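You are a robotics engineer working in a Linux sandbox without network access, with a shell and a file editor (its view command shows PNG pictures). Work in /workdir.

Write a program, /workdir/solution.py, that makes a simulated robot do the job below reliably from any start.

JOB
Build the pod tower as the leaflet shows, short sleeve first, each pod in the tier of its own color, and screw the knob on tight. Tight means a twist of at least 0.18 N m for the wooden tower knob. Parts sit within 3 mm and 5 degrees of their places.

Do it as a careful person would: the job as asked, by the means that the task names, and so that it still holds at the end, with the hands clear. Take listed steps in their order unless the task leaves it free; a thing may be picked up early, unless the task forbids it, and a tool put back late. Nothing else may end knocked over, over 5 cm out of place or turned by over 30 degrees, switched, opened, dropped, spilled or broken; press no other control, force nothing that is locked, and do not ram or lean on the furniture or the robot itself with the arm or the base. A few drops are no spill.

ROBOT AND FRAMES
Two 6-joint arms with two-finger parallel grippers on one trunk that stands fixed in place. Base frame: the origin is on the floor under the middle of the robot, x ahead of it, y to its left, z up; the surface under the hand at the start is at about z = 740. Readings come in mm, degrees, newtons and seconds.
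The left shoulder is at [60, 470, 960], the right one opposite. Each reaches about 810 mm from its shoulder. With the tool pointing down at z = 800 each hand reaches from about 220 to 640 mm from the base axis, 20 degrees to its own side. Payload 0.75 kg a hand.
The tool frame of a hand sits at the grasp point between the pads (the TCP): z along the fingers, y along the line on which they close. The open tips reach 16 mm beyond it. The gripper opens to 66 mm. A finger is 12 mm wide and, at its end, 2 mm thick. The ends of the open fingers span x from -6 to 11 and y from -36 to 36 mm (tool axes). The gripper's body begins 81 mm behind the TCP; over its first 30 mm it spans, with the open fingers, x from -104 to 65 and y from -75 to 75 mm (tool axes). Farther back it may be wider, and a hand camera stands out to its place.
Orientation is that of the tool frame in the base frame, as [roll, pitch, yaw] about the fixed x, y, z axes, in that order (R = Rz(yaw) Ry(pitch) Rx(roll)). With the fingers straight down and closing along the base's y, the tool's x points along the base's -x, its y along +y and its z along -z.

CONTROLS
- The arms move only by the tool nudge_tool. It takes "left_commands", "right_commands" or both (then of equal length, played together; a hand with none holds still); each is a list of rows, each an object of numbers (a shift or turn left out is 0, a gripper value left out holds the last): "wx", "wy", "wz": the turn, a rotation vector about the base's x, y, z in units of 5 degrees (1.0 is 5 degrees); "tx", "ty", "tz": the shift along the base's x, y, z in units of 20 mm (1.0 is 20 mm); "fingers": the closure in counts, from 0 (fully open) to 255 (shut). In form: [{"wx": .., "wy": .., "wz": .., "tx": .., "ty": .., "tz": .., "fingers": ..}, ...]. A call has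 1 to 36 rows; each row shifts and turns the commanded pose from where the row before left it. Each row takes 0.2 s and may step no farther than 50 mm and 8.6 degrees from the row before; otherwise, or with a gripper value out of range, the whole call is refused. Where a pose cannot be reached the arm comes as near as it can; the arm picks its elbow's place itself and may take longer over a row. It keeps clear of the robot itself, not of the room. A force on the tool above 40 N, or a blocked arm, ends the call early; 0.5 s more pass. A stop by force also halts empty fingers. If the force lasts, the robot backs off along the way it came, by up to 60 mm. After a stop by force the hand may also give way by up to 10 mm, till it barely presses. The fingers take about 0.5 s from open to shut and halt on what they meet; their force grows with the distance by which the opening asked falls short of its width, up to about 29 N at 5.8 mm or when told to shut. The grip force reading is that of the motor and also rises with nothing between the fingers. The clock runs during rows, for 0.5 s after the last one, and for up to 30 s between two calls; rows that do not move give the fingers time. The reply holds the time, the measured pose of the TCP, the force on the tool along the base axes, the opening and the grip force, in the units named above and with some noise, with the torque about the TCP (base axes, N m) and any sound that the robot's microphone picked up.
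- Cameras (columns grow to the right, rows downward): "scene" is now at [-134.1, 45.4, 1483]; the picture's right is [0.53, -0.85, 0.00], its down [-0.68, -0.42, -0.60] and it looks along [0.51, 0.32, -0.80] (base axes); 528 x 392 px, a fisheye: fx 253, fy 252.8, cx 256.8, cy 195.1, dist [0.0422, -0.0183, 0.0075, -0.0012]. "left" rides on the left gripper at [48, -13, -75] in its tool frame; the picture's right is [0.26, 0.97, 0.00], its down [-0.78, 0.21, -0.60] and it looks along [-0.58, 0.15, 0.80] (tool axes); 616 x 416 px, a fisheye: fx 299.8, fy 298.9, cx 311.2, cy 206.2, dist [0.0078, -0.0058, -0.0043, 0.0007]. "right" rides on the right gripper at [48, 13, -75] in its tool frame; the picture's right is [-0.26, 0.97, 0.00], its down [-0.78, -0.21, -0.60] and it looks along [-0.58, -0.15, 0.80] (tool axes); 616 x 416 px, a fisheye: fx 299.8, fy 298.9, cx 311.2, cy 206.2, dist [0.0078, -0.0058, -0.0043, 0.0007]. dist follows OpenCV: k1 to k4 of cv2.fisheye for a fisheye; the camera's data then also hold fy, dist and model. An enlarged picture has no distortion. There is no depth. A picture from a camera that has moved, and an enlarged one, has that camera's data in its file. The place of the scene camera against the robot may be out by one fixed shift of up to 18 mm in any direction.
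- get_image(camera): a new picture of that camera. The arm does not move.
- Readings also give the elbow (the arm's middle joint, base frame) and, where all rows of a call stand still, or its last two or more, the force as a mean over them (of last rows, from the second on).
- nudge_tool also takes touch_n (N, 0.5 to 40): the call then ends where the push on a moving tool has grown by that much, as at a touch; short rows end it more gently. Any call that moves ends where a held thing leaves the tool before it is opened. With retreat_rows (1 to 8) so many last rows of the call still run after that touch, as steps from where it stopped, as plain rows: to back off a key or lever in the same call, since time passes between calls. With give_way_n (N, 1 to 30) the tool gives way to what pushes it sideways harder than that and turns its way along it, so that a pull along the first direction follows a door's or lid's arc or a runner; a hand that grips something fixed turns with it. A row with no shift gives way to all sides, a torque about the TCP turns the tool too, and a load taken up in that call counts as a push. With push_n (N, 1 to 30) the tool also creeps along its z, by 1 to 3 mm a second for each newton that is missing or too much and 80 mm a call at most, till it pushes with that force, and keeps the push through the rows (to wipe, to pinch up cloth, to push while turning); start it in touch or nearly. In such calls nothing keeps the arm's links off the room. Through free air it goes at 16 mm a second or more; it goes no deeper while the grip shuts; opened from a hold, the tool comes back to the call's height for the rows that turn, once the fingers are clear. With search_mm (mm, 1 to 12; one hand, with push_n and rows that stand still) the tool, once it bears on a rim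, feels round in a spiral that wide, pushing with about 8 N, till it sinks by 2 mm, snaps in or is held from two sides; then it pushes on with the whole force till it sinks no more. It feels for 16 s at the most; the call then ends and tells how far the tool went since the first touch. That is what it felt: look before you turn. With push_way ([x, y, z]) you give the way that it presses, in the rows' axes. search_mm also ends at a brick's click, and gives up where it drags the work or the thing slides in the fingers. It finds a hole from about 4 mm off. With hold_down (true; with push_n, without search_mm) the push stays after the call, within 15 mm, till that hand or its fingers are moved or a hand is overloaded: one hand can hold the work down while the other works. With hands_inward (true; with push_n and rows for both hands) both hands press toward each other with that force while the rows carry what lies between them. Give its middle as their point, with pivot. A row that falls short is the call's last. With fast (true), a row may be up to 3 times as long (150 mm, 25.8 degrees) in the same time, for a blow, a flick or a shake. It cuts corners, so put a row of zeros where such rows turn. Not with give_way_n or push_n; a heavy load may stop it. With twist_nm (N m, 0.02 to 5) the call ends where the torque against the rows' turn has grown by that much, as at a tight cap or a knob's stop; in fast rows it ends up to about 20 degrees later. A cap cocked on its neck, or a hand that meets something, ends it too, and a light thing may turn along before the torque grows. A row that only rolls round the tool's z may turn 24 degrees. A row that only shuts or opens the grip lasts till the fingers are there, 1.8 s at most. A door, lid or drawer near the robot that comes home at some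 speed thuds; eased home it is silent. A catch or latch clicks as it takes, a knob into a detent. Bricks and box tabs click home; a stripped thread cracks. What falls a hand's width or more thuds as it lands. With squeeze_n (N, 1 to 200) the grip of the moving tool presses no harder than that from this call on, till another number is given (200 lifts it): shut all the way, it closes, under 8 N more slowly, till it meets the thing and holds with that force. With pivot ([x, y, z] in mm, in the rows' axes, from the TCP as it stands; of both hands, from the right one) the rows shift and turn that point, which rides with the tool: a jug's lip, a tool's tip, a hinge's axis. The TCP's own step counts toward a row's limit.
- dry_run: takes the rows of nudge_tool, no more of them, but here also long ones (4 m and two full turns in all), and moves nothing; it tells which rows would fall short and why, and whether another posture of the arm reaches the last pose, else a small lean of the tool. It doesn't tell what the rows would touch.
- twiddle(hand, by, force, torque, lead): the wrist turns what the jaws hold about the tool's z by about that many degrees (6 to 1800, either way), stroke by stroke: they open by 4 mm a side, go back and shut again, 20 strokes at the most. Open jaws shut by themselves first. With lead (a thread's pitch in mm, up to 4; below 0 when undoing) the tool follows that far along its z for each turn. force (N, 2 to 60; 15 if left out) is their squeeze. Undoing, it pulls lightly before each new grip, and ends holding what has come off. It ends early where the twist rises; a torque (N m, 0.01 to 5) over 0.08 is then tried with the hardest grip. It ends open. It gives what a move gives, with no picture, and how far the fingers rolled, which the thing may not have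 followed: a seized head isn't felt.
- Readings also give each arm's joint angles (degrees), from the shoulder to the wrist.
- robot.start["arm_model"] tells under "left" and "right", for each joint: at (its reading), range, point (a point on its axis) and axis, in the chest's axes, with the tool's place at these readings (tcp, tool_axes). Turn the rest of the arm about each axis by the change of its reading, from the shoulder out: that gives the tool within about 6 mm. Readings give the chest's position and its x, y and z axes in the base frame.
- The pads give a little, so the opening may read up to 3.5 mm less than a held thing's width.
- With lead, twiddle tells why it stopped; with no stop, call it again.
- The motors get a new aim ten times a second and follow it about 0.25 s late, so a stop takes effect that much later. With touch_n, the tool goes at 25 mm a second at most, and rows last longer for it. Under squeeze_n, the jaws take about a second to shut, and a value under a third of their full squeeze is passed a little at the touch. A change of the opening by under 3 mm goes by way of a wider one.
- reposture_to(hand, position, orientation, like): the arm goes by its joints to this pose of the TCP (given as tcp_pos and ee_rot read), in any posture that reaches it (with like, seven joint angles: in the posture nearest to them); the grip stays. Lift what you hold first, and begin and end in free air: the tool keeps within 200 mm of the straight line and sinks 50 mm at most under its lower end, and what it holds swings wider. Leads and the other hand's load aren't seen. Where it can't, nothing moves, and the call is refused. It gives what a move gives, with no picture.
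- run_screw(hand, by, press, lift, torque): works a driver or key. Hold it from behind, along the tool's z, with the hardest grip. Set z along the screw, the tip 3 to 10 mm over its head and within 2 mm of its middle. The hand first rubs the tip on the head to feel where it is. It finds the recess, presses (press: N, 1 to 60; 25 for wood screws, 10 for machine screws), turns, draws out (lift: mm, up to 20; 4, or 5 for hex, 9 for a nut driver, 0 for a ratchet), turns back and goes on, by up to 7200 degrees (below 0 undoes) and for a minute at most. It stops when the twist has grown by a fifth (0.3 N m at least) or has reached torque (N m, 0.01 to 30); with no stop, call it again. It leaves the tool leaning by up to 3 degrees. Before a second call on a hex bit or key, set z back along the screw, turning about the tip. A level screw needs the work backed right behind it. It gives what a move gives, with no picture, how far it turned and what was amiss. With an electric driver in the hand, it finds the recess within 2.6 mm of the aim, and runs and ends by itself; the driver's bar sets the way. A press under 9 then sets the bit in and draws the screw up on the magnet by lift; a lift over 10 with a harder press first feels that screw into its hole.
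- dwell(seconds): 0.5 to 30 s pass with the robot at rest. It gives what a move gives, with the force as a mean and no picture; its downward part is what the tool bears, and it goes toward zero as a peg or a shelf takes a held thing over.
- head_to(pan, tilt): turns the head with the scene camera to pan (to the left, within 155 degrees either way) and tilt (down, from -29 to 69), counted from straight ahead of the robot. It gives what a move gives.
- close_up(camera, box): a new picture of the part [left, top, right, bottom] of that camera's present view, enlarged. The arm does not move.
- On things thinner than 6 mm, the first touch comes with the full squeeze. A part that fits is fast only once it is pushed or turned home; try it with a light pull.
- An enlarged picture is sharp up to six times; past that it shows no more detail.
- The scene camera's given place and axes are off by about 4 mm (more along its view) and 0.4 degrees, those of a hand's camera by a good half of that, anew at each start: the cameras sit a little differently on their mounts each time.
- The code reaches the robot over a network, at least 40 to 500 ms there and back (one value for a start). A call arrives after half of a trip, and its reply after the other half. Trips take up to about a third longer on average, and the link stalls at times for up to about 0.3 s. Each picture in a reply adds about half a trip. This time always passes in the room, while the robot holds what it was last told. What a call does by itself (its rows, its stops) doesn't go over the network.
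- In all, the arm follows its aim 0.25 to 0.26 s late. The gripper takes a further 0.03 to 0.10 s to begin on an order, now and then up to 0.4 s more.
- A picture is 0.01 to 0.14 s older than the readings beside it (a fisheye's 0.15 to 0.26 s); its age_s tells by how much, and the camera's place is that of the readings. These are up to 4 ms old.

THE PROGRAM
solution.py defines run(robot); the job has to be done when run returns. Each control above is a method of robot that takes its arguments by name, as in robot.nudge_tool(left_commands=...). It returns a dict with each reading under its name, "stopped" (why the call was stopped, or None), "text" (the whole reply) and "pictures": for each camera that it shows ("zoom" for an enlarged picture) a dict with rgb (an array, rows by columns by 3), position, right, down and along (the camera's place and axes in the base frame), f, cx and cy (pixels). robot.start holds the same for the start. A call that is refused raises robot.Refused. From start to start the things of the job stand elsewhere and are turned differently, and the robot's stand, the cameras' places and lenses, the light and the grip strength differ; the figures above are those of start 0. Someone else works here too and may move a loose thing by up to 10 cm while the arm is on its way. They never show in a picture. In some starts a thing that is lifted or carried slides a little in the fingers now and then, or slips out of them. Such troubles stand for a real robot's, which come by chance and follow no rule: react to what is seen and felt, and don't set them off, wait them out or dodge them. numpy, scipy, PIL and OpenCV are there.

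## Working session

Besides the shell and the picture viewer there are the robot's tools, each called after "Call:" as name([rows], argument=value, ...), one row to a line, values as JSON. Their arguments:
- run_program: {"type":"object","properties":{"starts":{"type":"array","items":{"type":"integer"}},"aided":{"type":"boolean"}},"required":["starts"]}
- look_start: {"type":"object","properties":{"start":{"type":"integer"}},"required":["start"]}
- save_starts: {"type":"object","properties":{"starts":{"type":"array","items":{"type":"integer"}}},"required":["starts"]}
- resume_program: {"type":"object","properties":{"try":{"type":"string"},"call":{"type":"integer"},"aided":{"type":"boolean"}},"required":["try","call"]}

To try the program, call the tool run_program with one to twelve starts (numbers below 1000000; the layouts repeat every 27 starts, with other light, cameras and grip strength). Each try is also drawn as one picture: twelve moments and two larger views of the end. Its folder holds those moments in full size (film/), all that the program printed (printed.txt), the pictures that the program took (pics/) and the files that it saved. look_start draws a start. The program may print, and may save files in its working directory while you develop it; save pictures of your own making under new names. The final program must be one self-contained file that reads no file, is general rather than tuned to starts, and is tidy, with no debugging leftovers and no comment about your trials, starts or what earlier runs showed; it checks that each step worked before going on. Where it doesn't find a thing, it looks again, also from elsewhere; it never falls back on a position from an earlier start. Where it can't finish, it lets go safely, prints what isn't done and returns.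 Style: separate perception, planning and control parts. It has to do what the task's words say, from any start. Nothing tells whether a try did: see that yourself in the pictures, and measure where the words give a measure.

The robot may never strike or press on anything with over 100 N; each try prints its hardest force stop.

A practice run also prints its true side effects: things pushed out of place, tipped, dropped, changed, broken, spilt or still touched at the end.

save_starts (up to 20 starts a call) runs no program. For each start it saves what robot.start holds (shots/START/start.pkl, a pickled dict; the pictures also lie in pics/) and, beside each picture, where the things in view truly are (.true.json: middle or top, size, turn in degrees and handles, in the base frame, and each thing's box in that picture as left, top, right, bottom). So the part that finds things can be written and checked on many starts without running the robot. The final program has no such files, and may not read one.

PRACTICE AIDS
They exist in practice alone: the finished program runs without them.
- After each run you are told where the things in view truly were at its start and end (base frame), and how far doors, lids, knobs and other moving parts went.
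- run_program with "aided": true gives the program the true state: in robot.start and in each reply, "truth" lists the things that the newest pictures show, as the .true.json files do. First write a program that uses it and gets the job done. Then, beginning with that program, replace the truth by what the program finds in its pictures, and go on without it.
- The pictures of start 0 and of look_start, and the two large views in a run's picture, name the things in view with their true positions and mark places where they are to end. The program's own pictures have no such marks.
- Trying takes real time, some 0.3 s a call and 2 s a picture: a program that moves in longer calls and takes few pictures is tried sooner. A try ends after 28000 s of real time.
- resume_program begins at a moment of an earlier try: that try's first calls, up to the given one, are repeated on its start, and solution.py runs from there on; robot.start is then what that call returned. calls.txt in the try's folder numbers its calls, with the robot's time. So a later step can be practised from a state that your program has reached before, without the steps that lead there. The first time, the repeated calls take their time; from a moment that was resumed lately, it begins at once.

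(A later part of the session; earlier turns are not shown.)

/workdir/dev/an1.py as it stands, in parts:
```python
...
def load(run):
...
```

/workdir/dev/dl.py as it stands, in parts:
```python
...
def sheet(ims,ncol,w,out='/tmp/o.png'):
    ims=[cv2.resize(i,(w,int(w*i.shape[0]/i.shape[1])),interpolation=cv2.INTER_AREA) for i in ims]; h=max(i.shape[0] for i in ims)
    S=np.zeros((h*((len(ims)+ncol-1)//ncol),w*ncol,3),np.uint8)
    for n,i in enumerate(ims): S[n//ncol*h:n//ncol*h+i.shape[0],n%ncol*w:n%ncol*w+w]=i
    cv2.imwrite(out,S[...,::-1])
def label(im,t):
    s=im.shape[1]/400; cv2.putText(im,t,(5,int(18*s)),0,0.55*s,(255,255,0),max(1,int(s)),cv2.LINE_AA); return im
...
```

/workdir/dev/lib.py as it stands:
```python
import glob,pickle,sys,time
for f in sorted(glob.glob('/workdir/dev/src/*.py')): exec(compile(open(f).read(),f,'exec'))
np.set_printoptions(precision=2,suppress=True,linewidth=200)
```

```bash
cd /workdir && sed -n 1,200p dev/dl.py | head -150; ls runs/041_start207/pics | head -20; ls runs/041_start207/pics | wc -l
```

```text
exec(open('/workdir/dev/lib.py').read())
exec(open('/workdir/dev/dbg.py').read().split("RESUME=None")[0])
def ld(f): return unplain(pickle.load(open(f,'rb')))
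def over(view,sets,k=2,crop=None):
    im=cv2.resize(np.clip((view.camera.rgb/255.)**0.7*255,0,255).astype(np.uint8),None,fx=k,fy=k,interpolation=cv2.INTER_CUBIC)
    allp=[]
    for parts,col in sets:
        px=view.edges(parts)[1]; allp.append(px)
        for u in px: cv2.circle(im,tuple((((u+0.5)*k-0.5)*16).astype(int).tolist()),18,col,-1,cv2.LINE_AA,4)
    if crop:
        px=np.concatenate(allp)*k; c=(px.min(0)+px.max(0))/2; h=int(np.ptp(px,axis=0).max()/2+crop)
        im=cv2.getRectSubPix(im,(2*h,2*h),tuple(c.tolist()))
    return im
def sheet(ims,ncol,w,out='/tmp/o.png'):
    ims=[cv2.resize(i,(w,int(w*i.shape[0]/i.shape[1])),interpolation=cv2.INTER_AREA) for i in ims]; h=max(i.shape[0] for i in ims)
    S=np.zeros((h*((len(ims)+ncol-1)//ncol),w*ncol,3),np.uint8)
    for n,i in enumerate(ims): S[n//ncol*h:n//ncol*h+i.shape[0],n%ncol*w:n%ncol*w+w]=i
    cv2.imwrite(out,S[...,::-1])
def label(im,t):
    s=im.shape[1]/400; cv2.putText(im,t,(5,int(18*s)),0,0.55*s,(255,255,0),max(1,int(s)),cv2.LINE_AA); return im
import json,gzip,os
def pic(f):
    d=json.load(open(f[:-4]+'.json')); d['rgb']=cv2.imread(f)[...,::-1].copy(); return d
def state(run,n):
    st=unplain(pickle.loads(gzip.open('/workdir/runs/%s/state_%04d.pkl.gz'%(run,n)).read()))
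    st['world']=World(np.unpackbits(st['table'])[:np.prod(st['shape'])].reshape(st['shape'])>0,st['clutter'].astype(np.float32)*20,st.get('strangers',st['clutter']>0),[Part(*p) for p in st['tower']],[Part(*p) for p in st['loose']])
    ms={}
    for h in HANDS: ms[h]=ArmModel(h); ms[h].__dict__.update(st['models'][h])
    st['models']=ms
    return st
def states(run): return sorted(int(f[-11:-7]) for f in glob.glob('/workdir/runs/%s/state_*'%run))
def scene_at(run,n):
    """the mosaic of the survey that ended with state n"""
    fs=sorted(glob.glob('/workdir/runs/%s/pics/*_zoom.png'%run),key=lambda f:int(os.path.basename(f).split('_')[0]))
    fs=[f for f in fs if json.load(open(f[:-4]+'.json'))['position'][2]>1400]
    k=states(run).index(n)+1; whole=sorted(glob.glob('/workdir/runs/%s/pics/*_scene.png'%run))[1]
    c=state(run,n)['corr']; cams=[Camera(pic(f)) for f in [whole]+fs[3*k:3*k+3]]
    return View(mosaic([t.at(c@t.told) for t in cams]))
def plot_world(w,out='/tmp/o.png',marks=()):
    im=np.where(w.table[...,None],np.uint8([110,130,150]),np.uint8([40,40,40])); im=np.where((w.clutter>0)[...,None],np.uint8([200,200,200]),im)
    col={'red':(200,40,40),'green':(40,160,60),'dark':(0,0,0),'steel':(220,220,255),'brass':(240,200,0),'wood':(150,90,30)}
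    for p in w.parts: im[footprint(p.corners)]=col[p.shape.paint]
    im=cv2.resize(im,None,fx=2,fy=2,interpolation=cv2.INTER_NEAREST)
    for m,c in marks: cv2.circle(im,tuple((cell_of(m)*2).astype(int).tolist()),3,c,-1)
    if out: cv2.imwrite(out,im[...,::-1])
    return im
def scene_at(run,n):
    st=state(run,n)
    if 'scene' in st: return View(st['scene'])
    calls=[int(l.split()[0]) for l in open('/workdir/runs/%s/calls.txt'%run) if 'close_up' in l or 'get_image' in l]
    fs=sorted(glob.glob('/workdir/runs/%s/pics/*.png'%run),key=lambda f:int(os.path.basename(f).split('_')[0]))[3:]
    fs=[f for c,f in zip(calls,fs) if c<=n and json.load(open(f[:-4]+'.json'))['position'][2]>1400]
    cams=[Camera(pic(f)) for f in fs[:1]+fs[-3:]]
    return View(mosaic([t.at(st['corr']@t.told) for t in cams]))
def scat(x,y,c,name,w=460):
    im=np.full((w,w,3),255,np.uint8); lo=np.array([x.min(),y.min()]); hi=np.array([x.max(),y.max()])
    f=lambda a,b:(int(40+(a-lo[0])/(hi[0]-lo[0])*(w-50)),int(w-25-(b-lo[1])/(hi[1]-lo[1])*(w-45)))
    for t in np.linspace(0,1,6):
        v=lo+t*(hi-lo); p=f(*v); cv2.line(im,(p[0],0),(p[0],w),(230,230,230)); cv2.line(im,(0,p[1]),(w,p[1]),(230,230,230))
        cv2.putText(im,'%.0f'%v[0],(p[0]-20,w-5),0,0.4,(0,0,0)); cv2.putText(im,'%.0f'%v[1],(0,p[1]+4),0,0.4,(0,0,0))
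    for k in np.argsort(c): cv2.circle(im,f(x[k],y[k]),2 if c[k] else 1,(255,0,0) if c[k] else (150,150,150),-1)
    cv2.putText(im,name,(60,14),0,0.5,(0,0,255)); return im
def mosaics(run):
    """all survey mosaics of a plain run, uncorrected"""
    fs=sorted(glob.glob('/workdir/runs/%s/pics/*.png'%run),key=lambda f:int(os.path.basename(f).split('_')[0]))[3:]
    fs=[f for f in fs if json.load(open(f[:-4]+'.json'))['position'][2]>1400]
    for k in range(1,len(fs)-2,3): yield os.path.basename(fs[k]),lambda k=k:View(mosaic([Camera(pic(f)) for f in fs[:1]+fs[k:k+3]]))
def replay_setup(run):
    fs=sorted(glob.glob('/workdir/runs/%s/pics/*.png'%run),key=lambda f:int(os.path.basename(f).split('_')[0]))[5:]
    cams=[(os.path.basename(f).split('_')[1][:-4],Camera(pic(f))) for f in fs]
    whole=cams[0][1]; v=View(mosaic([c for _,c in cams[:4]])); w=first_world(v); pods=[p for p in w.loose if p.kind.endswith('pod')]
    cal=Calibration(v.camera,pods); region=distance_to(np.any([footprint(p.corners) for p in pods],axis=0))<70; models={h:ArmModel(h) for h in HANDS}; shots=[]; k=4
    while cams[k][0]!='zoom':
        h,c=cams[k]; k+=1; c=models[h].locate(c); view=View(c,[fingers_at(models[h].tool(models[h].readings(c)),66)])
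        if cal.add(h,c,find_parts(view,[p.kind for p in pods],region,spread=(8,8,8,2,2,5))): shots.append((h,c))
        models=cal.unpack(cal.values)[0]
    corr=cal.unpack(cal.values)[1]; zs=[c for n,c in cams[k:] if c.pose.p[2]>1400]
    ms=[(lambda i=i:View(mosaic([t.at(corr@t.told) for t in [whole]+zs[i:i+3]]))) for i in range(0,len(zs)-2,3)]
    return models,corr,ms,[models[h].locate(c) for h,c in shots],cams[k:]
000_left.json
000_left.png
000_right.json
000_right.png
000_scene.json
000_scene.png
001_left.json
001_left.png
002_right.json
002_right.png
008_scene.json
008_scene.png
009_zoom.json
009_zoom.png
010_zoom.json
010_zoom.png
011_zoom.json
011_zoom.png
014_left.json
014_left.png
290
```

```bash
cd /workdir && sed -n '1,330p' dev/src/70_build.py
```

```text
# ======================================================================================
# Control: the steps of the job
# ======================================================================================

PARK = {hand: inverse(hand, Pose([280, 540 * SIDE[hand], 1080], TOOL_DOWN)) for hand in HANDS}
TIGHT = 0.3  # N m at the wrist, beyond its own friction
MOST_SKEW = 2.5  # how far a full tier may be turned against the foot


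class Setback(Exception):
    """A step didn't work; the robot may look and try again."""


class Stuck(Exception):
    """The job can't be finished."""


def lower_end(load, tool):
    """The middle of a held part's lower face, in the tool's frame."""
    ends = load.pose.to_world([[0, 0, 0], [0, 0, load.shape.height]])
    return ends[tool.to_world(ends)[:, 2].argmin()]


def holding(arm, goal, height=0.0):
    """The tool's pose that holds the arm's load at a height over the goal."""
    return goal.shifted(height * UP) @ arm.load.pose.inv()


class Builder:
    """Does the job step by step, looking at the table between the steps."""

    def __init__(self, robot):
        self.arms = {hand: Arm(robot, hand) for hand in HANDS}
        self.eyes = Eyes(robot)
        self.world = self.planner = self.site = None
        self.margin = 50.0  # the room that is kept when travelling
        self.setbacks = 0  # since the tower last grew
        self.sought = set()  # the missing kinds that have been searched for
        self.surveyed = None  # the last mosaic and the world that it showed
        self.change = 0  # marks the pixels of the mosaic at which a missing part may have come to lie
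        self.squarings = 0
        self.tight = False

    def believe(self, world):
        self.world = world
        self.planner = Planner(world, {hand: arm.model for hand, arm in self.arms.items()}, self.setbacks)

    @property
    def loads(self):
        return [arm.load for arm in self.arms.values() if arm.load]

    # ---- Moving -----------------------------------------------------------------------

    def require(self, arm, worked, what):
        """Raises a setback if the hand has lost its load or a move didn't work."""
        if arm.load and arm.opening < held_width(arm.load) - 7:
            load, arm.load = arm.load, None
            arm.fingers(just_open(held_width(load)))
            raise Setback(f"the {load.kind} slipped out of the fingers")
        if not worked:
            raise Setback(f"could not {what}")

    def travel(self, arm, q):
        self.require(arm, np.isfinite(q).all(), "reach the next pose")
        corners = self.planner.route(arm.hand, arm.q, q, arm.opening, arm.load, self.margin)
        self.require(arm, arm.swing(corners), "move freely")

    def park(self, but=None):
        for arm in self.arms.values():
            for _ in range(3):
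                if arm.hand != but and abs(arm.q - PARK[arm.hand]).max() > 5:
                    with suppress(Setback):
                        self.travel(arm, PARK[arm.hand])

    # ---- Looking ----------------------------------------------------------------------

    def set_up(self):
        """Clears the view, finds the parts and learns the arms' errors."""
        for hand, arm in self.arms.items():
            arm.swing([raised(hand, arm.q, 1080), PARK[hand]])
        self.eyes.face_table()
        self.believe(first_world(self.eyes.scene()))
        pods = [part for part in self.world.loose if part.kind.endswith("pod")]
        if len(pods) < 4:
            raise Stuck("too few pods are in view")
        calibration = Calibration(self.eyes.scene(anew=False).camera, pods)
        shots = [(arm, camera) for arm in self.arms.values() for camera in self.calibrate(arm, calibration, pods)]
        self.eyes.correction, self.margin = calibration.unpack(calibration.values)[1], 25.0
        view = self.eyes.scene()
        self.believe(first_world(view, [arm.model.locate(camera) for arm, camera in shots]))
        self.surveyed = view, self.world

    def calibrate(self, arm, calibration, pods):
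        """Looks at the pods from varied postures; gives the pictures that were of use."""
        region = distance_to(np.any([footprint(pod.corners) for pod in pods], axis=0)) < 70
        postures = varied_lookouts(self.planner, arm.hand, self.eyes.lenses[arm.hand], calibration.lids)
        cameras = []
        for q in itertools.islice(postures, 14):
            with suppress(Setback):
                self.travel(arm, q)
                view = self.eyes.hand(arm)
                seen = find_parts(view, [pod.kind for pod in pods], region, spread=(8, 8, 8, 2, 2, 5))
                cameras += [view.camera] * calibration.add(arm.hand, view.camera, seen)
                for hand, model in calibration.unpack(calibration.values)[0].items():
                    self.arms[hand].model = model
            if len(cameras) == 7:
                break
        self.believe(self.world)
        self.park()
        if len(cameras) < 4:
            raise Stuck(f"the {arm.hand} hand's camera doesn't find the pods")
        return cameras

    def survey(self):
        """Clears the view and brings the world up to date, checking what was put on the tower last."""
        self.park()
        view = self.eyes.scene()
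        world = updated_world(view, self.surveyed[0], self.world, self.loads)
        if len(world.tower) > len(self.world.tower):
            self.setbacks = 0
        self.sought &= set(world.missing())
        earlier, self.surveyed = self.surveyed, (view, world)
        self.change = np.maximum(self.change, unexplained_change(earlier, self.surveyed))
        if not self.setbacks and not world.missing():
            self.change[:] = 0
        self.believe(world)

    def doubt(self, part):
        """Forgets where a loose part was thought to be, so that it has to be found anew."""
        self.change = np.maximum(self.change, self.surveyed[0].covered_by([part]) / 2)
        self.believe(replace(self.world.without(part), strangers=self.world.strangers | footprint(part.corners)))

    def look_round(self, points, odds, count, focus=None):
        """Gives what the hands' cameras see of the points from so many places."""
        for hand, q in itertools.islice(searching_lookouts(self.planner, self.eyes.lenses, points, odds), count):
            self.park(but=hand)
            self.arms[hand].fingers(FULL_OPENING)
            self.travel(self.arms[hand], q)
            yield self.eyes.hand(self.arms[hand], focus)

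    def inspect(self, kind, pixel):
        """Looks from close by for a part, lying in whatever way, behind a pixel of the mosaic; tells if it's there."""
        scene, shape = self.surveyed[0], SHAPES[kind]
        places = self.planner.room.perches(scene.camera, pixel, shape)
        around = np.concatenate([ring(shape.radius + 35, count=8) + place for place in places])
        views = [scene, *self.look_round(places, np.ones(len(places)), 3, around)]
        part, match = find_stray([view.behind(self.world.parts) for view in views], kind, places)
        if match > GOOD_MATCH:
            self.believe(self.world.found(part))
        return match > GOOD_MATCH

    def seek(self, kind):
        """Searches with the hands' cameras, first where the scene camera saw a change or can't see at all."""
        wanting = self.world.missing().count(kind)
        if any(self.inspect(kind, pixel) for pixel in suspect_pixels(self.surveyed[0], self.change, SHAPES[kind])[:3]):
            return
        scene, points, table = self.surveyed[0], level_points(10 * CELL), self.world.table[::10, ::10]
        hidden = sample(scene.covered_by(self.world.parts).astype(np.float32), scene.camera.project(points)) > 0.5
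        odds = 0.05 + hidden + (distance_to(self.world.clutter > 0) < 20)[::10, ::10]
        for view in self.look_round(points[table], odds[table], 10):
            self.believe(search_table(view, self.world, self.loads, self.setbacks > 0, by_hand=True))
            if self.world.missing().count(kind) < wanting:
                return
        raise Setback(f"could not find the {kind}")

    def check_load(self, arm, also=np.zeros((0, 3))):
        """Measures how the part lies in the fingers; gives the view, which also shows the given points."""
        load = arm.load.moved(arm.tool)
        view = self.eyes.hand(arm, np.r_[load.corners, also] if load.shape.radius < 20 else None)
        load, match = sight_load(view, arm.tool, arm.load)
        self.require(arm, match > FAIR_MATCH, f"make out the {load.kind} in the fingers")
        arm.load = load
        return view.behind([load.moved(arm.tool)])

    def take_aim(self, arm, placing):
        """Hovers over the seat and measures the load and the tower; gives the goal as the hand's camera sees it."""
        seat, views = placing.seat, []
        hover = holding(arm, placing.goal, seat.entry)
        if seat.on == "table":
            self.travel(arm, arm.model.joints(hover))
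            self.check_load(arm)
            return placing.goal
        top = np.r_[ring(30, 0), ring(30, -50)] + self.world.tip
        for peek in self.planner.peeks(arm.hand, hover, arm.load, self.eyes.lenses[arm.hand]) * (seat.on != "tier"):
            self.travel(arm, arm.model.joints(peek))
            views.append(self.eyes.hand(arm, top).behind([arm.load.moved(arm.tool)]))
        self.travel(arm, arm.model.joints(hover))
        views.append(self.check_load(arm, top))
        motion, match = sight_tower([view.behind(self.world.loose) for view in views], self.world, seat.bearer)
        if match <= FAIR_MATCH:
            self.survey()
        self.require(arm, match > FAIR_MATCH, "find the tower where it was")
        return motion @ placing.goal

    # ---- Handling ---------------------------------------------------------------------

    def close_on(self, arm, part, grip):
        """Looks at a part from close by, moves in and grips it; gives the part as it was seen."""
        width = held_width(part.at(grip.inv()))
        arm.fingers(wide_open(width))
        self.travel(arm, arm.model.joints(backed_off(part.pose @ grip)))
        seen, match = sight_part(self.eyes.hand(arm).behind(self.world.without(part).parts), part)
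        if match < GOOD_MATCH:
            if part in self.world.loose:
                self.doubt(part)
            raise Setback(f"the {part.kind} is no longer where it was")
        tool = seen.pose @ grip
        reached = arm.line(tool.toward(backed_off(tool), 0.12), 60) and arm.settle(tool, PADS, 1.0)
        if reached:
            arm.fingers(0)
        if not reached or not -7 < arm.opening - width < 2 + 4 * part.shape.square:
            self.let_go(arm, backed_off(arm.tool), width)
            raise Setback(f"could not grip the {part.kind}")
        return seen

    def let_go(self, arm, retreat, width=None):
        """Opens the fingers a little wider than the load, or than the given width, and withdraws."""
        arm.relax()
        arm.fingers(just_open(width or held_width(arm.load)))
        arm.load = None
        arm.line(retreat)

    def pick(self, plan):
        """Grips a part and lifts it clear: off the post, if it is on it."""
        arm, tip = self.arms[plan.placing.hand], self.world.tip
        seen = self.close_on(arm, plan.part, plan.grip)
        self.believe(self.world.without(plan.part))
        arm.load = seen.moved(arm.tool.inv())
        arm.load.pose.p[1] -= arm.load.middle[1]
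        if norm((seen.middle - tip)[:2]) > seen.shape.radius:
            self.require(arm, arm.line(arm.tool.shifted(LIFT * UP)), f"lift the {seen.kind}")
            return
        eased_off = Pose(seen.pose.p, rz(seen.pose.yaw)) if seen.pose.lean < 8 else seen.pose
        clear = holding(arm, eased_off, tip[2] + HOVER - seen.corners[:, 2].min())
        if not (arm.line(holding(arm, eased_off, 4), 25, contact=True) and arm.line(clear, 50, contact=True)):
            self.let_go(arm, clear)
            raise Setback(f"could not draw the {seen.kind} off the post")

    def place(self, placing):
        """Takes the held part to its seat and leaves it there."""
        arm, seat = self.arms[placing.hand], placing.seat
        part, planned = Part(arm.load.kind, seat.pose), arm.load
        goal = self.take_aim(arm, placing)
        swing = angle_between(arm.load.pose.R[:, 2], planned.pose.R[:, 2])
        release = self.planner.release_for(arm.hand, arm.load, placing)
        if release is None and swing < 3 and norm(arm.load.middle - planned.middle) < 2:
            release = placing.release
        self.require(arm, release is not None and swing < 25, f"seat the {part.kind} as it now lies in the fingers")
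        hover = holding(arm, goal, seat.entry)
        try:
            if seat.on == "table":
                self.set_down(arm, goal, release)
            elif seat.on == "tier":
                self.sink_pod(arm, goal, release, self.world.skew(seat.bearer))
            else:
                self.thread(arm, goal, seat.entry - HOVER)
                if seat.on == "post":
                    self.slide_down(arm, holding(arm, goal, release))
                else:
                    self.catch_thread(arm, goal.shifted((seat.entry - HOVER) * UP).p)
        except Setback:
            arm.line(arm.tool.shifted((hover.p[2] - arm.tool.p[2]) * UP), 50, contact=True)
            raise
        if seat.on == "thread":
            self.turn_knob(arm, arm.load.moved(arm.tool))
        else:
            self.let_go(arm, arm.tool.shifted((hover.p[2] - arm.tool.p[2]) * UP))
        self.believe(replace(self.world, loose=self.world.loose + [part]) if seat.on == "table"
                     else replace(self.world, unsure=[part]))

    def set_down(self, arm, goal, release):
        low = holding(arm, goal, release - 1)
        if arm.settle(low.shifted(21 * UP), arm.load.middle, 2.5):
            arm.lower(low, 3.2)
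        self.require(arm, arm.tool.p[2] < low.p[2] + 6, f"set the {arm.load.kind} down")

    def sink_pod(self, arm, goal, release, skew):
        """Lowers a pod into its hole, drawing a tier that is turned against the foot straight with it."""
        middle = arm.load.middle
        self.require(arm, arm.settle(holding(arm, goal, POD_BODY + 8), middle, 1.5), "line up the pod")
        straight = nudge(self.world.foot.pose, [0, 0, 0, 0, 0, -np.clip(1.2 * skew, -6, 6)])
        low = holding(arm, Pose(straight.to_world(goal.p), goal.R), release)
        self.require(arm, arm.lower(low.shifted(6 * UP), 5), "lower the pod into its hole")
        arm.glide(low, middle, 0.6, steps=4)
        self.require(arm, arm.tool.p[2] < low.p[2] + 8, "lower the pod into its hole")

    def thread(self, arm, goal, tip):
        """Slips the held part's hole over the stud, whose tip is that high over the goal."""
        load, hole = arm.load, lower_end(arm.load, arm.tool)
        high, low = holding(arm, goal, tip + 11), holding(arm, goal, tip + 3)
        self.require(arm, arm.line(high, 25) and arm.glide(low, hole, load.shape.aim), f"line up the {load.kind}")
        way = arm.miss(holding(arm, goal, tip - (5 if load.kind == "knob" else 9)), hole)[2]
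        self.require(arm, arm.lower(arm.tool.shifted(way * UP), 4.5), f"get the {load.kind} over the stud")
        self.check_load(arm)
        self.require(arm, norm(lower_end(arm.load, arm.tool) - hole) < 4, f"get the {load.kind} over the stud")

    def slide_down(self, arm, low):
        """Takes a threaded part down the post, easing it back and a little aside where it binds."""
        for aside in [np.zeros(3), *ring(1.0, count=4)]:
            if arm.lower(low.shifted(aside), 6):
                return
            self.require(arm, arm.line(arm.tool.shifted(5 * UP), 25, contact=True), f"free the {arm.load.kind}")
        self.require(arm, False, f"slide the {arm.load.kind} down the post")

    def drag(self, site):
        """Slides the foot to the site by its post."""
        arm, foot = self.arms[site.hand], self.world.foot
        self.close_on(arm, foot, foot.pose.inv() @ site.tool)
        start = arm.tool
        arm.haul(start.shifted(site.pose.p - foot.pose.p + UP))
        moved = (arm.tool.p - start.p) * [1, 1, 0]
        arm.relax()
        arm.fingers(wide_open(foot.shape.width))
        arm.line(backed_off(arm.tool))
        self.believe(replace(self.world, tower=[part.moved(Pose(moved)) for part in self.world.tower]))

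    def square_up(self, hand, tool, inward):
        """Presses both open fingers against a tier's side, which turns it in line with the foot."""
        arm, (far, near) = self.arms[hand], STAND_OFFS
        self.squarings += 1
        arm.fingers(FULL_OPENING)
        self.travel(arm, arm.model.joints(tool.shifted(-far * inward)))
        motion, match = sight_tower([self.eyes.hand(arm).behind(self.world.loose)], self.world, self.world.foot)
        self.require(arm, match > FAIR_MATCH, "find the tower where it was")
        tool = motion @ tool
        lined_up = arm.settle(tool.shifted(-near * inward), PADS, 1.5)
        if lined_up:
            arm.line(tool.shifted((2 + self.squarings) * inward), 15, rest=2, contact=True)
        self.require(arm, arm.line(tool.shifted(-far * inward), 40) and lined_up, "square the tier")
```

```bash
cd /workdir && sed -n '330,520p' dev/src/70_build.py
```

```text
        self.require(arm, arm.line(tool.shifted(-far * inward), 40) and lined_up, "square the tier")

    # ---- The knob ---------------------------------------------------------------------

    def stroke(self, arm, axis):
        """Turns the gripped knob as far as the wrist goes; tells whether it turned freely all the way."""
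        start, angle = arm.tool, STROKE + arm.q[5] * SIDE[arm.hand]
        shares = np.linspace(0, 1, int(abs(angle) / 8) + 2)[1:]
        path = [arm.model.joints(nudge(Pose(axis), [0, 0, -3 - s, 0, 0, -angle * s]) @ start) for s in shares]
        return arm.follow(path, contact=True, twist_nm=0.2)

    def catch_thread(self, arm, tip):
        """Gives the knob its first turn, and checks that the stud has drawn it in."""
        self.stroke(arm, tip)
        self.check_load(arm)
        self.require(arm, arm.load.moved(arm.tool).pose.p[2] < tip[2] - 4, "catch the thread with the knob")

    def tighten(self, arm, friction):
        """Leans on the knob by degrees; tells whether the twist has grown to tight."""
        for lead in (3, 4, 5, 5.5, 6, 6, 6.5, 6.5, 7, 7, 7, 7):
            if arm.q[5] * SIDE[arm.hand] < -STROKE - 5:
                break
            arm.follow([arm.q - [0, 0, 0, 0, 0, lead * SIDE[arm.hand]]], rest=2, contact=True)
            if arm.twist > TIGHT + friction:
                arm.follow([], rest=2, contact=True)
                if arm.twist > TIGHT + friction - 0.04:
                    return True
        return False

    def turn_knob(self, arm, knob):
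        """Screws the knob down, stroke by stroke, until it is tight; starts at it and ends over it."""
        shape, frictions = knob.shape, [0.04]
        for _ in range(16):
            arm.relax()
            arm.fingers(FULL_OPENING)
            arm.load = None
            arm.swing([np.r_[arm.q[:5], STROKE * SIDE[arm.hand]]], 400)
            knob, match = sight_part(self.eyes.hand(arm), knob.at(Pose(knob.pose.p)))
            grip = Pose(knob.pose.p + (shape.pinch + PADS[2]) * UP, tool_axes(arm.tool.yaw + 180, 0))
            if match < GOOD_MATCH or not arm.settle(grip, PADS, 1.0):
                break
            arm.fingers(0)
            if self.stroke(arm, knob.pose.p):
                frictions.append(arm.twist)
            elif self.tighten(arm, np.clip(np.median(frictions), 0, 0.1)):
                self.tight = True
                break
        self.let_go(arm, arm.tool.shifted(40 * UP), shape.width)

    def resume_knob(self):
        """Goes back to a knob that is on the stud but not yet tight."""
        knob = self.world.tower[-1]
        self.believe(replace(self.world.without(knob), unsure=[knob]))
        arm = self.arms[HANDS[spans(knob.pose.p).argmin()]]
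        over = Pose(knob.pose.p + (knob.shape.pinch + PADS[2] + 40) * UP, TOOL_DOWN)
        arm.fingers(wide_open(knob.shape.width))
        self.travel(arm, np.r_[arm.model.joints(over)[:5], STROKE * SIDE[arm.hand]])
        self.require(arm, arm.line(Pose(over.p - 40 * UP, arm.tool.R), 40), "reach the knob")
        self.turn_knob(arm, knob)

    # ---- The whole job ----------------------------------------------------------------

    def move(self, plan, what):
        if plan is None:
            raise Setback(f"found no way to {what}")
        self.pick(plan)
        self.place(plan.placing)

    def unload(self, arm, to_tower):
        """Places a part that is still in the hand: on the tower if it may and can go there, else on the table."""
        placing = to_tower and self.planner.placing(arm.hand, arm.load, tower_seats(self.world))
        placing = placing or plan_setting_down(self.planner, arm.hand, arm.load, self.site or present_site(self.world))
        if placing is None:
            raise Stuck(f"found no place to put the {arm.load.kind} down")
        self.place(placing)

    def prepare(self):
        """Takes one step toward a site with all parts within reach of it; tells whether one was needed."""
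        self.site = site = choose_site(self.planner)
        if site is None:
            raise Stuck("found no site within reach for the tower")
        if site.blockers:
            plans = (way(self.planner, part, site) for way in (plan_nearing, plan_moving_out) for part in site.blockers)
            self.move(first(plans), "clear the tower's site")
        elif site.hand:
            self.drag(site)
        else:
            plan = first(plan_nearing(self.planner, part, site) for part in self.world.loose
                         if not readiness(self.planner, part, site)(part.pose))
            if plan is None:
                self.site = None
                return False
            self.move(plan, "hand a part over")
        return True

    def plan_freeing(self, part):
        """A transfer that takes a part off whatever it lies on: to the tower if it is due, else to the table."""
        due, site = self.site is None and part.kind == self.world.open_seats()[0], self.site or present_site(self.world)
        detours = (way(self.planner, part, site) for way in (plan_nearing, plan_moving_out))
        return due and self.planner.transfer([part], tower_seats(self.world)) or first(detours)

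    def fetch(self, kind):
        """Brings a part of the kind to the tower, or at least a step nearer to it."""
        if all(part.kind != kind for part in self.world.loose):
            return self.seek(kind)
        parts = [part for part in self.world.loose if part.kind == kind]
        detours = (way(self.planner, part, present_site(self.world))
                   for way in (plan_nearing, plan_making_room, plan_moving_out) for part in parts)
        plan = self.planner.transfer(parts, tower_seats(self.world)) or first(detours)
        if plan is None and self.setbacks % 2:
            for part in parts:
                self.doubt(part)
        return self.move(plan, f"move the {kind}")

    def next_step(self):
        """Does the one thing that is needed next."""
        world = self.world
        if not world.tower:
            return self.seek("foot")
        kind, _ = world.open_seats()
        for arm in self.arms.values():
            if arm.load:
                return self.unload(arm, arm.load.kind == kind and self.site is None and self.setbacks % 3)
        if kind is None:
            return self.resume_knob()
        if unsought := set(world.missing()) - self.sought:
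            self.sought |= {min(unsought)}
            return self.seek(min(unsought))
        if plan := first(self.plan_freeing(part) for part in world.loose if world.perched(part)):
            return self.move(plan, "take a part off another")
        if len(world.tower) == 1 and self.prepare():
            return None
        askew = world.askew(MOST_SKEW) if not kind.endswith("pod") and self.squarings < 5 else []
        if plan := first(self.planner.squaring(tier) for tier in askew):
            return self.square_up(*plan)
        return self.fetch(kind)

    def build(self):
        """Takes step after step until the scene camera shows the tower complete."""
        self.set_up()
        looked = True
        for _ in range(80):
            if self.tight and self.world.complete:
                if self.world.askew(5):
                    raise Stuck("a tier is turned against the foot")
                return
            try:
                self.next_step()
            except Setback as setback:
                print(f"Setback: {setback}.")
                self.setbacks += 1
                if self.setbacks > 7:
                    raise Stuck(str(setback)) from setback
            looked = not (looked and self.loads)  # with a part still in hand, every other try follows at once
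            if looked:
                self.survey()
        raise Stuck("too many steps were needed")

    def give_up(self):
        """Puts down whatever is held and withdraws; gives the steps that aren't done."""
        if self.world is None:
            return ["all"]
        for arm in self.arms.values():
            for _ in range(3):
                with suppress(Setback, Stuck):
                    if arm.load:
                        self.unload(arm, False)
            if arm.load:
                above = arm.tool
                arm.lower(above.shifted((TABLE - arm.load.moved(above).corners[:, 2].min()) * UP), 2)
                self.let_go(arm, above)
        self.park()
        placed = Counter(part.kind for part in self.world.tower)
        return ([kind for kind, _, seats in STEPS if placed[kind] < len(seats)]
                + [f"squaring the {tier.kind}" for tier in self.world.askew(5)]
                + ["screwing the knob down tight"] * (not (self.tight and self.world.complete)))


def run(robot):
    builder = Builder(robot)
    try:
        builder.build()
        print("The tower is built and the knob is tight.")
    except (Stuck, robot.Refused) as reason:
        print(f"Stopped: {reason}. Not done: {', '.join(builder.give_up())}.")
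```

```bash
cd /workdir && cat > /tmp/chk.py <<'EOF'
import sys,glob,os,json,cv2,numpy as np
exec(open('/workdir/dev/dl.py').read())
# for each run: crops of the scene zoom round the tower for the last survey before the green tier, and the last one
def crops(run,xy):
    fs=sorted(glob.glob('/workdir/runs/%s/pics/*_zoom.png'%run),key=lambda f:int(os.path.basename(f).split('_')[0]))
    fs=[f for f in fs if json.load(open(f[:-4]+'.json'))['position'][2]>1400]
    out=[]
    for k in range(0,len(fs)-2,3):
        best=None
        for f in fs[k:k+3]:
            d=json.load(open(f[:-4]+'.json')); v=np.array([xy[0],xy[1],830])-d['position']
            u=np.array([d['cx']+d['f']*v@d['right']/(v@d['along']),d['cy']+d['f']*v@d['down']/(v@d['along'])])
            e=abs(u[0]-d['cx'])
            if best is None or e<best[0]: best=(e,f,u,d['f']/(v@d['along']))
        _,f,u,s=best; im=cv2.imread(f)[...,::-1].copy(); h=int(125*s)
        c=cv2.getRectSubPix(im,(2*h,2*h),tuple(u.tolist())); c=np.clip((c/255.)**0.7*255,0,255).astype(np.uint8)
        out.append((os.path.basename(f),c))
    return out
ims=[]
for run,xy in [('040_start202',(371,80)),('040_start205',(388,84)),('041_start207',(375,79)),('041_start209',(367,73)),('040_start204',(371,-77))]:
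    cs=crops(run,xy); 
    def green(c):
        h=c.shape[0]; m=c[h//4:3*h//4,h//4:3*h//4].astype(int); return ((m[...,1]>m[...,0]+25)&(m[...,1]>m[...,2]+8)).mean()
    g=[green(c) for _,c in cs]; k=next(i for i in range(5,len(g)) if g[i]>0.08)
    for i in (k-2,k-1,len(cs)-2,len(cs)-1): ims.append(label(cv2.resize(cs[i][1],(300,300),interpolation=cv2.INTER_CUBIC),run[-3:]+' '+cs[i][0]))
sheet(ims,4,300)
EOF
python /tmp/chk.py
```

```text
Traceback (most recent call last):
  File "/tmp/chk.py", line 24, in <module>
    g=[green(c) for _,c in cs]; k=next(i for i in range(5,len(g)) if g[i]>0.08)
                                  ~~~~^^^^^^^^^^^^^^^^^^^^^^^^^^^^^^^^^^^^^^^^^
StopIteration
```

```bash
cd /workdir && python - <<'EOF'
s=open('/tmp/chk.py').read()
s=s.replace("k=next(i for i in range(5,len(g)) if g[i]>0.08)","print(run,np.round(g,2)); k=next(i for i in range(5,len(g)) if min(g[i:])>0.3*max(g[-3:]))")
s=s.replace("(m[...,1]>m[...,0]+25)&(m[...,1]>m[...,2]+8)","(m[...,1]>m[...,0]+15)&(m[...,1]>m[...,2]+4)")
open('/tmp/chk.py','w').write(s)
EOF
python /tmp/chk.py
```

```text
040_start202 [0.  0.  0.  0.  0.  0.  0.  0.  0.  0.  0.  0.5 0.5 0.6 0.6 0.6 0.6 0.6]
040_start205 [0.  0.  0.  0.  0.  0.  0.  0.  0.  0.  0.  0.3 0.4 0.5 0.5 0.5 0.5 0.5 0.5 0.6]
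041_start207 [0.  0.  0.1 0.1 0.1 0.  0.  0.  0.  0.  0.  0.  0.  0.  0.3 0.3 0.3 0.4 0.5 0.5 0.6]
041_start209 [0.  0.  0.  0.  0.  0.  0.  0.  0.  0.  0.  0.  0.  0.  0.  0.  0.4 0.5 0.5 0.5 0.5 0.5 0.5]
040_start204 [0. 0. 0. 0. 0. 0. 0. 0. 0. 0. 0. 0. 0. 0. 0. 0. 0. 0. 0. 0. 0.]Traceback (most recent call last):
  File "/tmp/chk.py", line 24, in <module>
    g=[green(c) for _,c in cs]; print(run,np.round(g,2)); k=next(i for i in range(5,len(g)) if min(g[i:])>0.3*max(g[-3:]))
                                                            ~~~~^^^^^^^^^^^^^^^^^^^^^^^^^^^^^^^^^^^^^^^^^^^^^^^^^^^^^^^^^^
StopIteration
```

```bash
cd /workdir && python - <<'EOF'
s=open('/tmp/chk.py').read()
s=s.replace("k=next(i for i in range(5,len(g)) if min(g[i:])>0.3*max(g[-3:]))","k=next((i for i in range(5,len(g)) if min(g[i:])>0.3*max(g[-3:])),len(g)-7)").replace("print(run,np.round(g,2)); ","")
open('/tmp/chk.py','w').write(s)
EOF
python /tmp/chk.py
```

```text
(no output)
```

View /tmp/o.png

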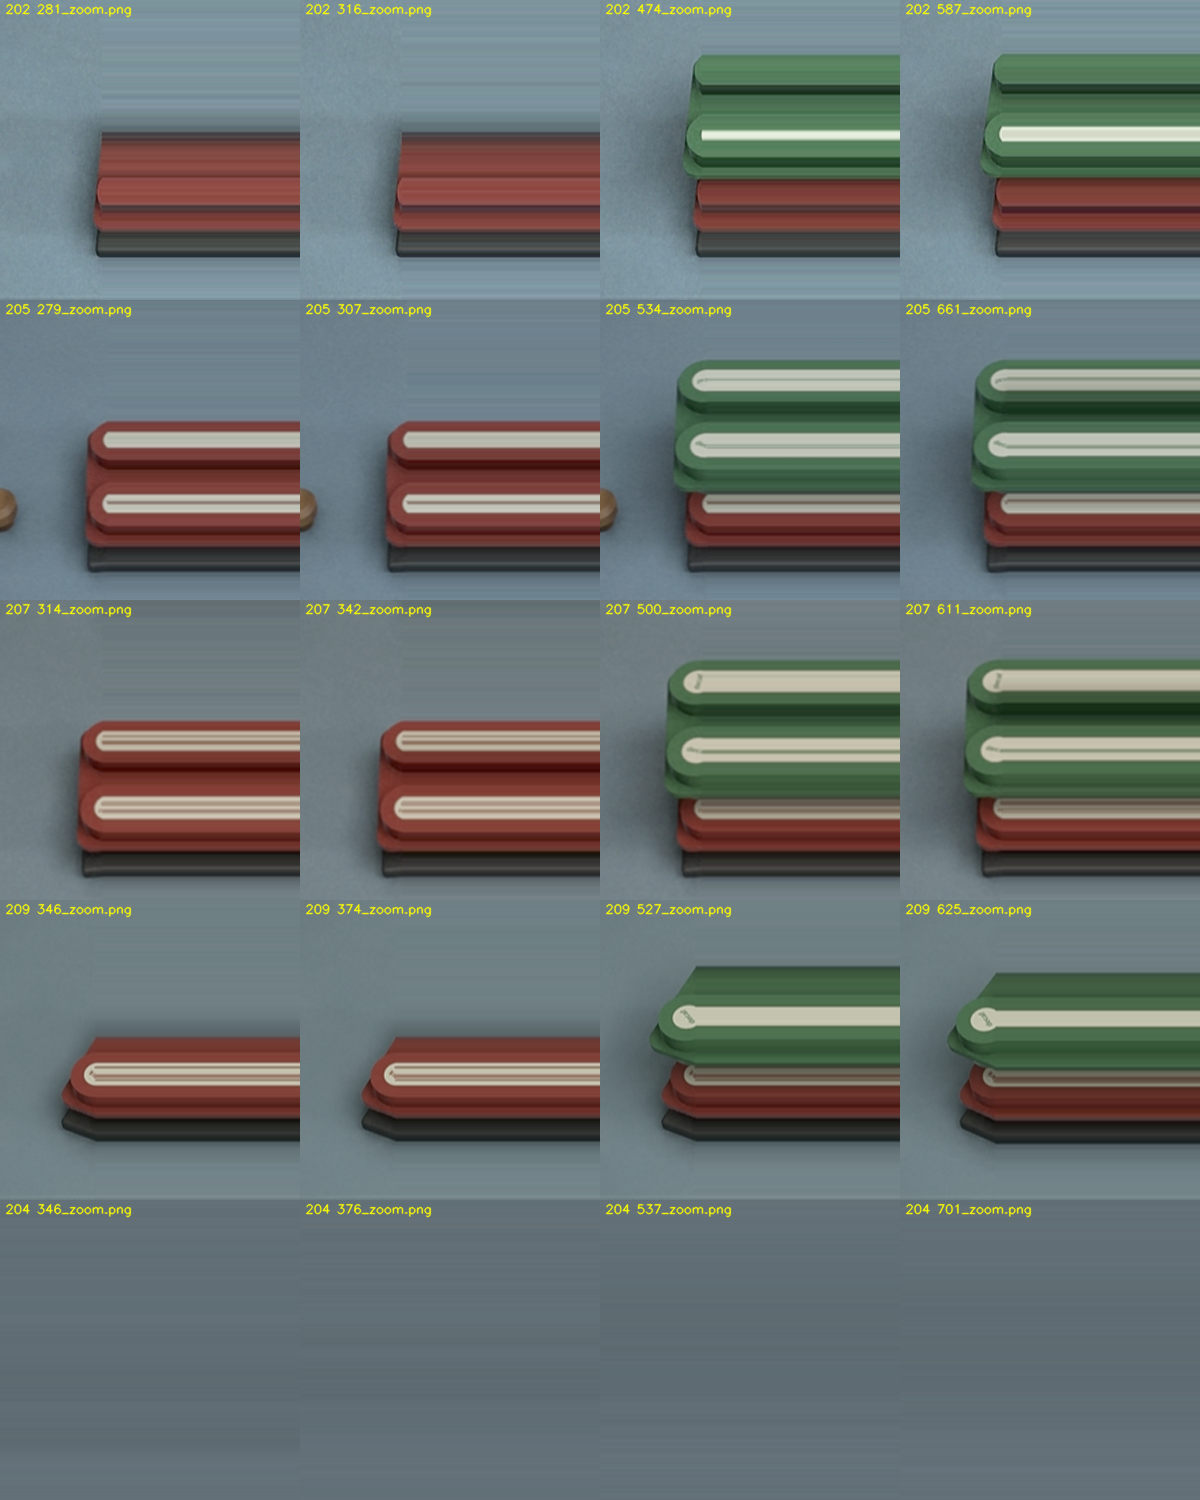

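```bash
cd /workdir && sed -i "s/e=abs(u\[0\]-d\['cx'\])/e=abs(u[0]-cv2.imread(f).shape[1]\/2)/" /tmp/chk.py && sed -i 's/sheet(ims,4,300)/sheet(ims,4,240)/' /tmp/chk.py && python /tmp/chk.py
```

```text
(no output)
```

View /tmp/o.png

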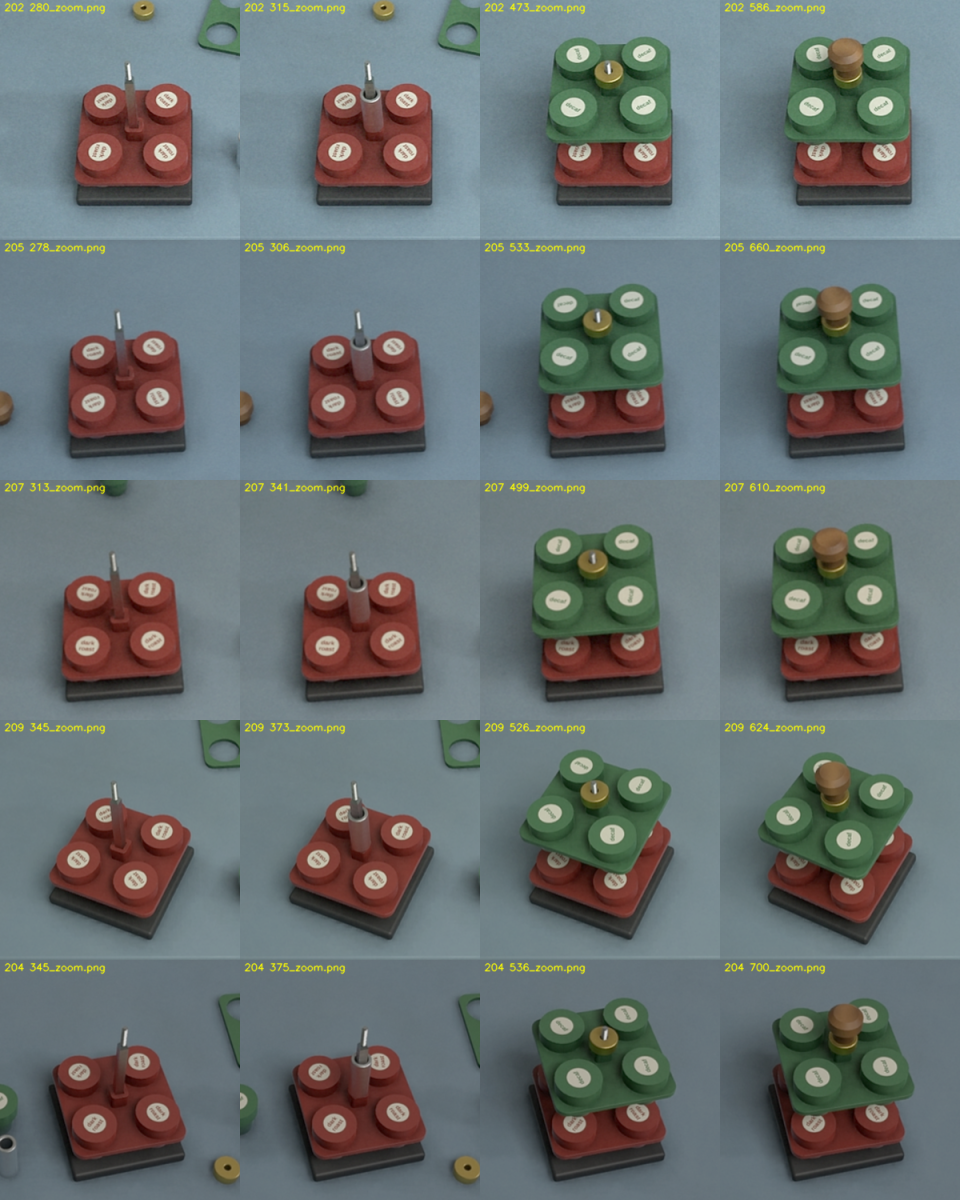

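```bash
cd /workdir && cat dev/src/60_arm.py
```

```text
# ======================================================================================
# Control: moving the soft arms
# ======================================================================================

TOUCH = 12.0  # N


def eased(seconds):
    """Shares of the way at the end of each row, for a soft start and stop."""
    count = max(1, int(np.ceil(seconds / 0.2)))
    if count < 3:
        return np.arange(1, count + 1) / count
    steps = np.r_[0.3, 0.7, np.ones(count - 1), 0.7, 0.3, 0.1]
    return np.cumsum(steps) / steps.sum()


class Arm:
    """Drives one arm along joint paths, making up for the lag that weight and friction cause."""

    def __init__(self, robot, hand):
        self.robot, self.hand = robot, hand
        self.model = ArmModel(hand)
        self.slack = np.zeros(6)  # how far the joints' aims lie from where they would rest without friction
        self.load = None  # the held part, in the tool's frame
        self.note(robot.start)

    def note(self, reply):
        self.reply = reply
        axes = Rotation.from_euler("xyz", reply[self.hand + "_ee_rot"], degrees=True).as_matrix()
        told = np.delete(reply[self.hand + "_joint angles"], 2)
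        solved = inverse(self.hand, Pose(reply[self.hand + "_tcp_pos"], axes))
        self.q = solved if abs(solved - told).max() < 1 else told
        self.opening = reply[self.hand + "_grip_width"]
        self.twist = reply[self.hand + "_ft_torque"][2]

    @property
    def tool(self):
        return self.model.tool(self.q)

    def sag(self, q):
        """How far the joints' aims lie above the readings under the arm's own weight."""
        elbow, wrist, tool = arm_points(self.hand, q)
        out = rz(-SIDE[self.hand] * q[0])[:, 0]
        hand = wrist + 0.4 * (tool.p - wrist)
        levers = np.array([wrist - SHOULDER[self.hand], hand - elbow]) @ out / 1000
        return np.array([0, -2.6 * levers[0], -1.5 * levers[1], 0, 0, 0])

    def play(self, q):
        """How far a moving joint lags behind its aim; the shoulder's friction grows with its load."""
        return np.array([0.12, max(0.3, -0.55 * self.sag(q)[1]), 0.33, 0.07, 0.07, 0.0])

    def rows_along(self, path):
        """Rows that take the readings through the path, and the joints' aims and slack after them."""
        aim = self.q + self.sag(self.q) + self.slack
        pose, before, rows = forward(self.hand, aim), self.q, []
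        slack = np.clip(self.slack, -self.play(self.q), self.play(self.q))
        for q in path:
            moving = abs(q - before) > 0.04
            slack = np.where(moving, self.play(q) * np.sign(q - before), slack)
            aim = q + self.sag(q) + slack
            ahead = forward(self.hand, aim)
            shift, spin = ahead.p - pose.p, turn_of(ahead.R @ pose.R.T)
            parts = int(max(norm(shift) / 48, norm(spin) / 8.2)) + 1
            values = np.r_[shift / 20, spin / 5] / parts
            rows += [dict(zip(("tx", "ty", "tz", "wx", "wy", "wz"), values.tolist())) for _ in range(parts)]
            before, pose = np.where(moving, q, before), ahead
        return rows, aim, slack

    def follow(self, path, rest=0, contact=False, **options):
        """Runs along a joint path; tells whether it got through without a stop."""
        if not np.isfinite(path).all():
            return False
        rows, aim, slack = self.rows_along(path)
        rows += [{"tx": 0.0} for _ in range(rest)]
        before = self.q
        for begin in range(0, len(rows), 36):
            self.note(self.robot.nudge_tool(**{self.hand + "_commands": rows[begin:begin + 36]}, **options))
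            if self.reply["stopped"] or any("out of reach" in key for key in self.reply):
                self.slack = np.zeros(6)
                return False
        self.slack = aim - self.q - self.sag(self.q)
        if not contact:
            dragged = (abs(self.q - before) > 0.12) & ((self.q - before) * slack > 0)
            self.slack = np.where(dragged, slack, np.clip(self.slack, -self.play(self.q), self.play(self.q)))
        return True

    def swing(self, corners, speed=200.0):
        """Goes through a list of joint angles along straight lines in joint space."""
        path = []
        for a, b in zip([self.q, *corners], corners):
            places = np.array([forward(self.hand, q).p for q in np.linspace(a, b, 7)])
            seconds = max(norm(np.diff(places, axis=0)).sum() / speed, abs(b - a).max() / (0.18 * speed))
            path += [a + share * (b - a) for share in eased(seconds) if seconds > 0]
        return self.follow(path, rest=1)

    def line(self, goal, speed=80.0, **options):
        """Takes the tool along a straight line to a true pose."""
        start = self.tool
        seconds = max(norm(goal.p - start.p) / speed, norm(turn_of(goal.R @ start.R.T)) / (0.25 * speed))
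        return self.follow([self.model.joints(start.toward(goal, share)) for share in eased(seconds)], **options)

    def haul(self, goal):
        """Drags something heavy to a pose, leading the soft joints by as much as they have fallen short."""
        lead = np.zeros(6)
        for _ in range(4):
            start = self.tool
            shares = eased(max(norm(goal.p - start.p) / 40, 1.0))
            path = [self.model.joints(start.toward(goal, share)) + min(row / 4, 1) * lead
                    for row, share in enumerate(shares, 1)]
            if not self.follow(path, contact=True) or norm(goal.p - self.tool.p) < 8:
                break
            lead = np.clip(lead + 0.9 * (self.model.joints(goal) - self.q), -8, 8)

    def miss(self, goal, point):
        """The way from a point of the tool to where it is with the tool at the goal."""
        return goal.to_world(point) - self.tool.to_world(point)

    def steer(self, miss, point, drop=0.0):
        """Lowers the wrist, and takes a point of the tool sideways by the wrist's own joints, which stick least."""
        wrist = self.tool.to_world([0, 0, -WRIST_TO_TCP])
        swing = np.degrees(0.9 * np.cross(UP, miss) / (self.tool.to_world(point) - wrist)[2])
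        return self.follow([self.model.joints(nudge(Pose(wrist), [0, 0, -drop, *swing]) @ self.tool)])

    def settle(self, goal, point, tolerance):
        """Corrects the pose until the readings put that point of the tool at the goal, or at least near it."""
        for _ in range(9):
            miss, crooked = self.miss(goal, point), norm(turn_of(goal.R @ self.tool.R.T))
            roughly = norm(miss[:2]) < 3 and abs(miss[2]) < 1.7 and crooked < 1.8
            if roughly and norm(miss[:2]) < tolerance:
                return True
            if not (self.steer(miss, point) if roughly else self.line(goal, 25)):
                return False
        miss, crooked = self.miss(goal, point), norm(turn_of(goal.R @ self.tool.R.T))
        return norm(miss[:2]) < tolerance + 2 and abs(miss[2]) < 3.2 and crooked < 4

    def glide(self, goal, point, tolerance, steps=10):
        """Brings a point of the tool down to the goal in short steps, so that no big joint has to turn back."""
        for step in range(steps + 1):
            miss = self.miss(goal, point)
            if norm(miss[:2]) < tolerance * (1 + step / steps) and miss[2] > -1:
                return True
            if step == steps or norm(miss[:2]) > 7 or not self.steer(miss, point, np.clip(-miss[2], 0, 3)):
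                break
        return False

    def lower(self, goal, allowance):
        """Goes down gently to a pose, or till it meets something; tells whether it got to within the allowance."""
        for beyond in (0, 4, 7):
            free = self.line(goal.shifted(-beyond * UP), 25, contact=True, touch_n=TOUCH)
            if self.tool.p[2] - goal.p[2] < allowance:
                return True
            if not free:
                break
        return False

    def relax(self):
        """Stops pushing against whatever the hand touches."""
        self.follow([self.q])

    def fingers(self, opening):
        count = float(np.clip(255 * (1 - opening / FULL_OPENING), 0, 255))
        self.note(self.robot.nudge_tool(**{self.hand + "_commands": [{"fingers": count}]}))
```

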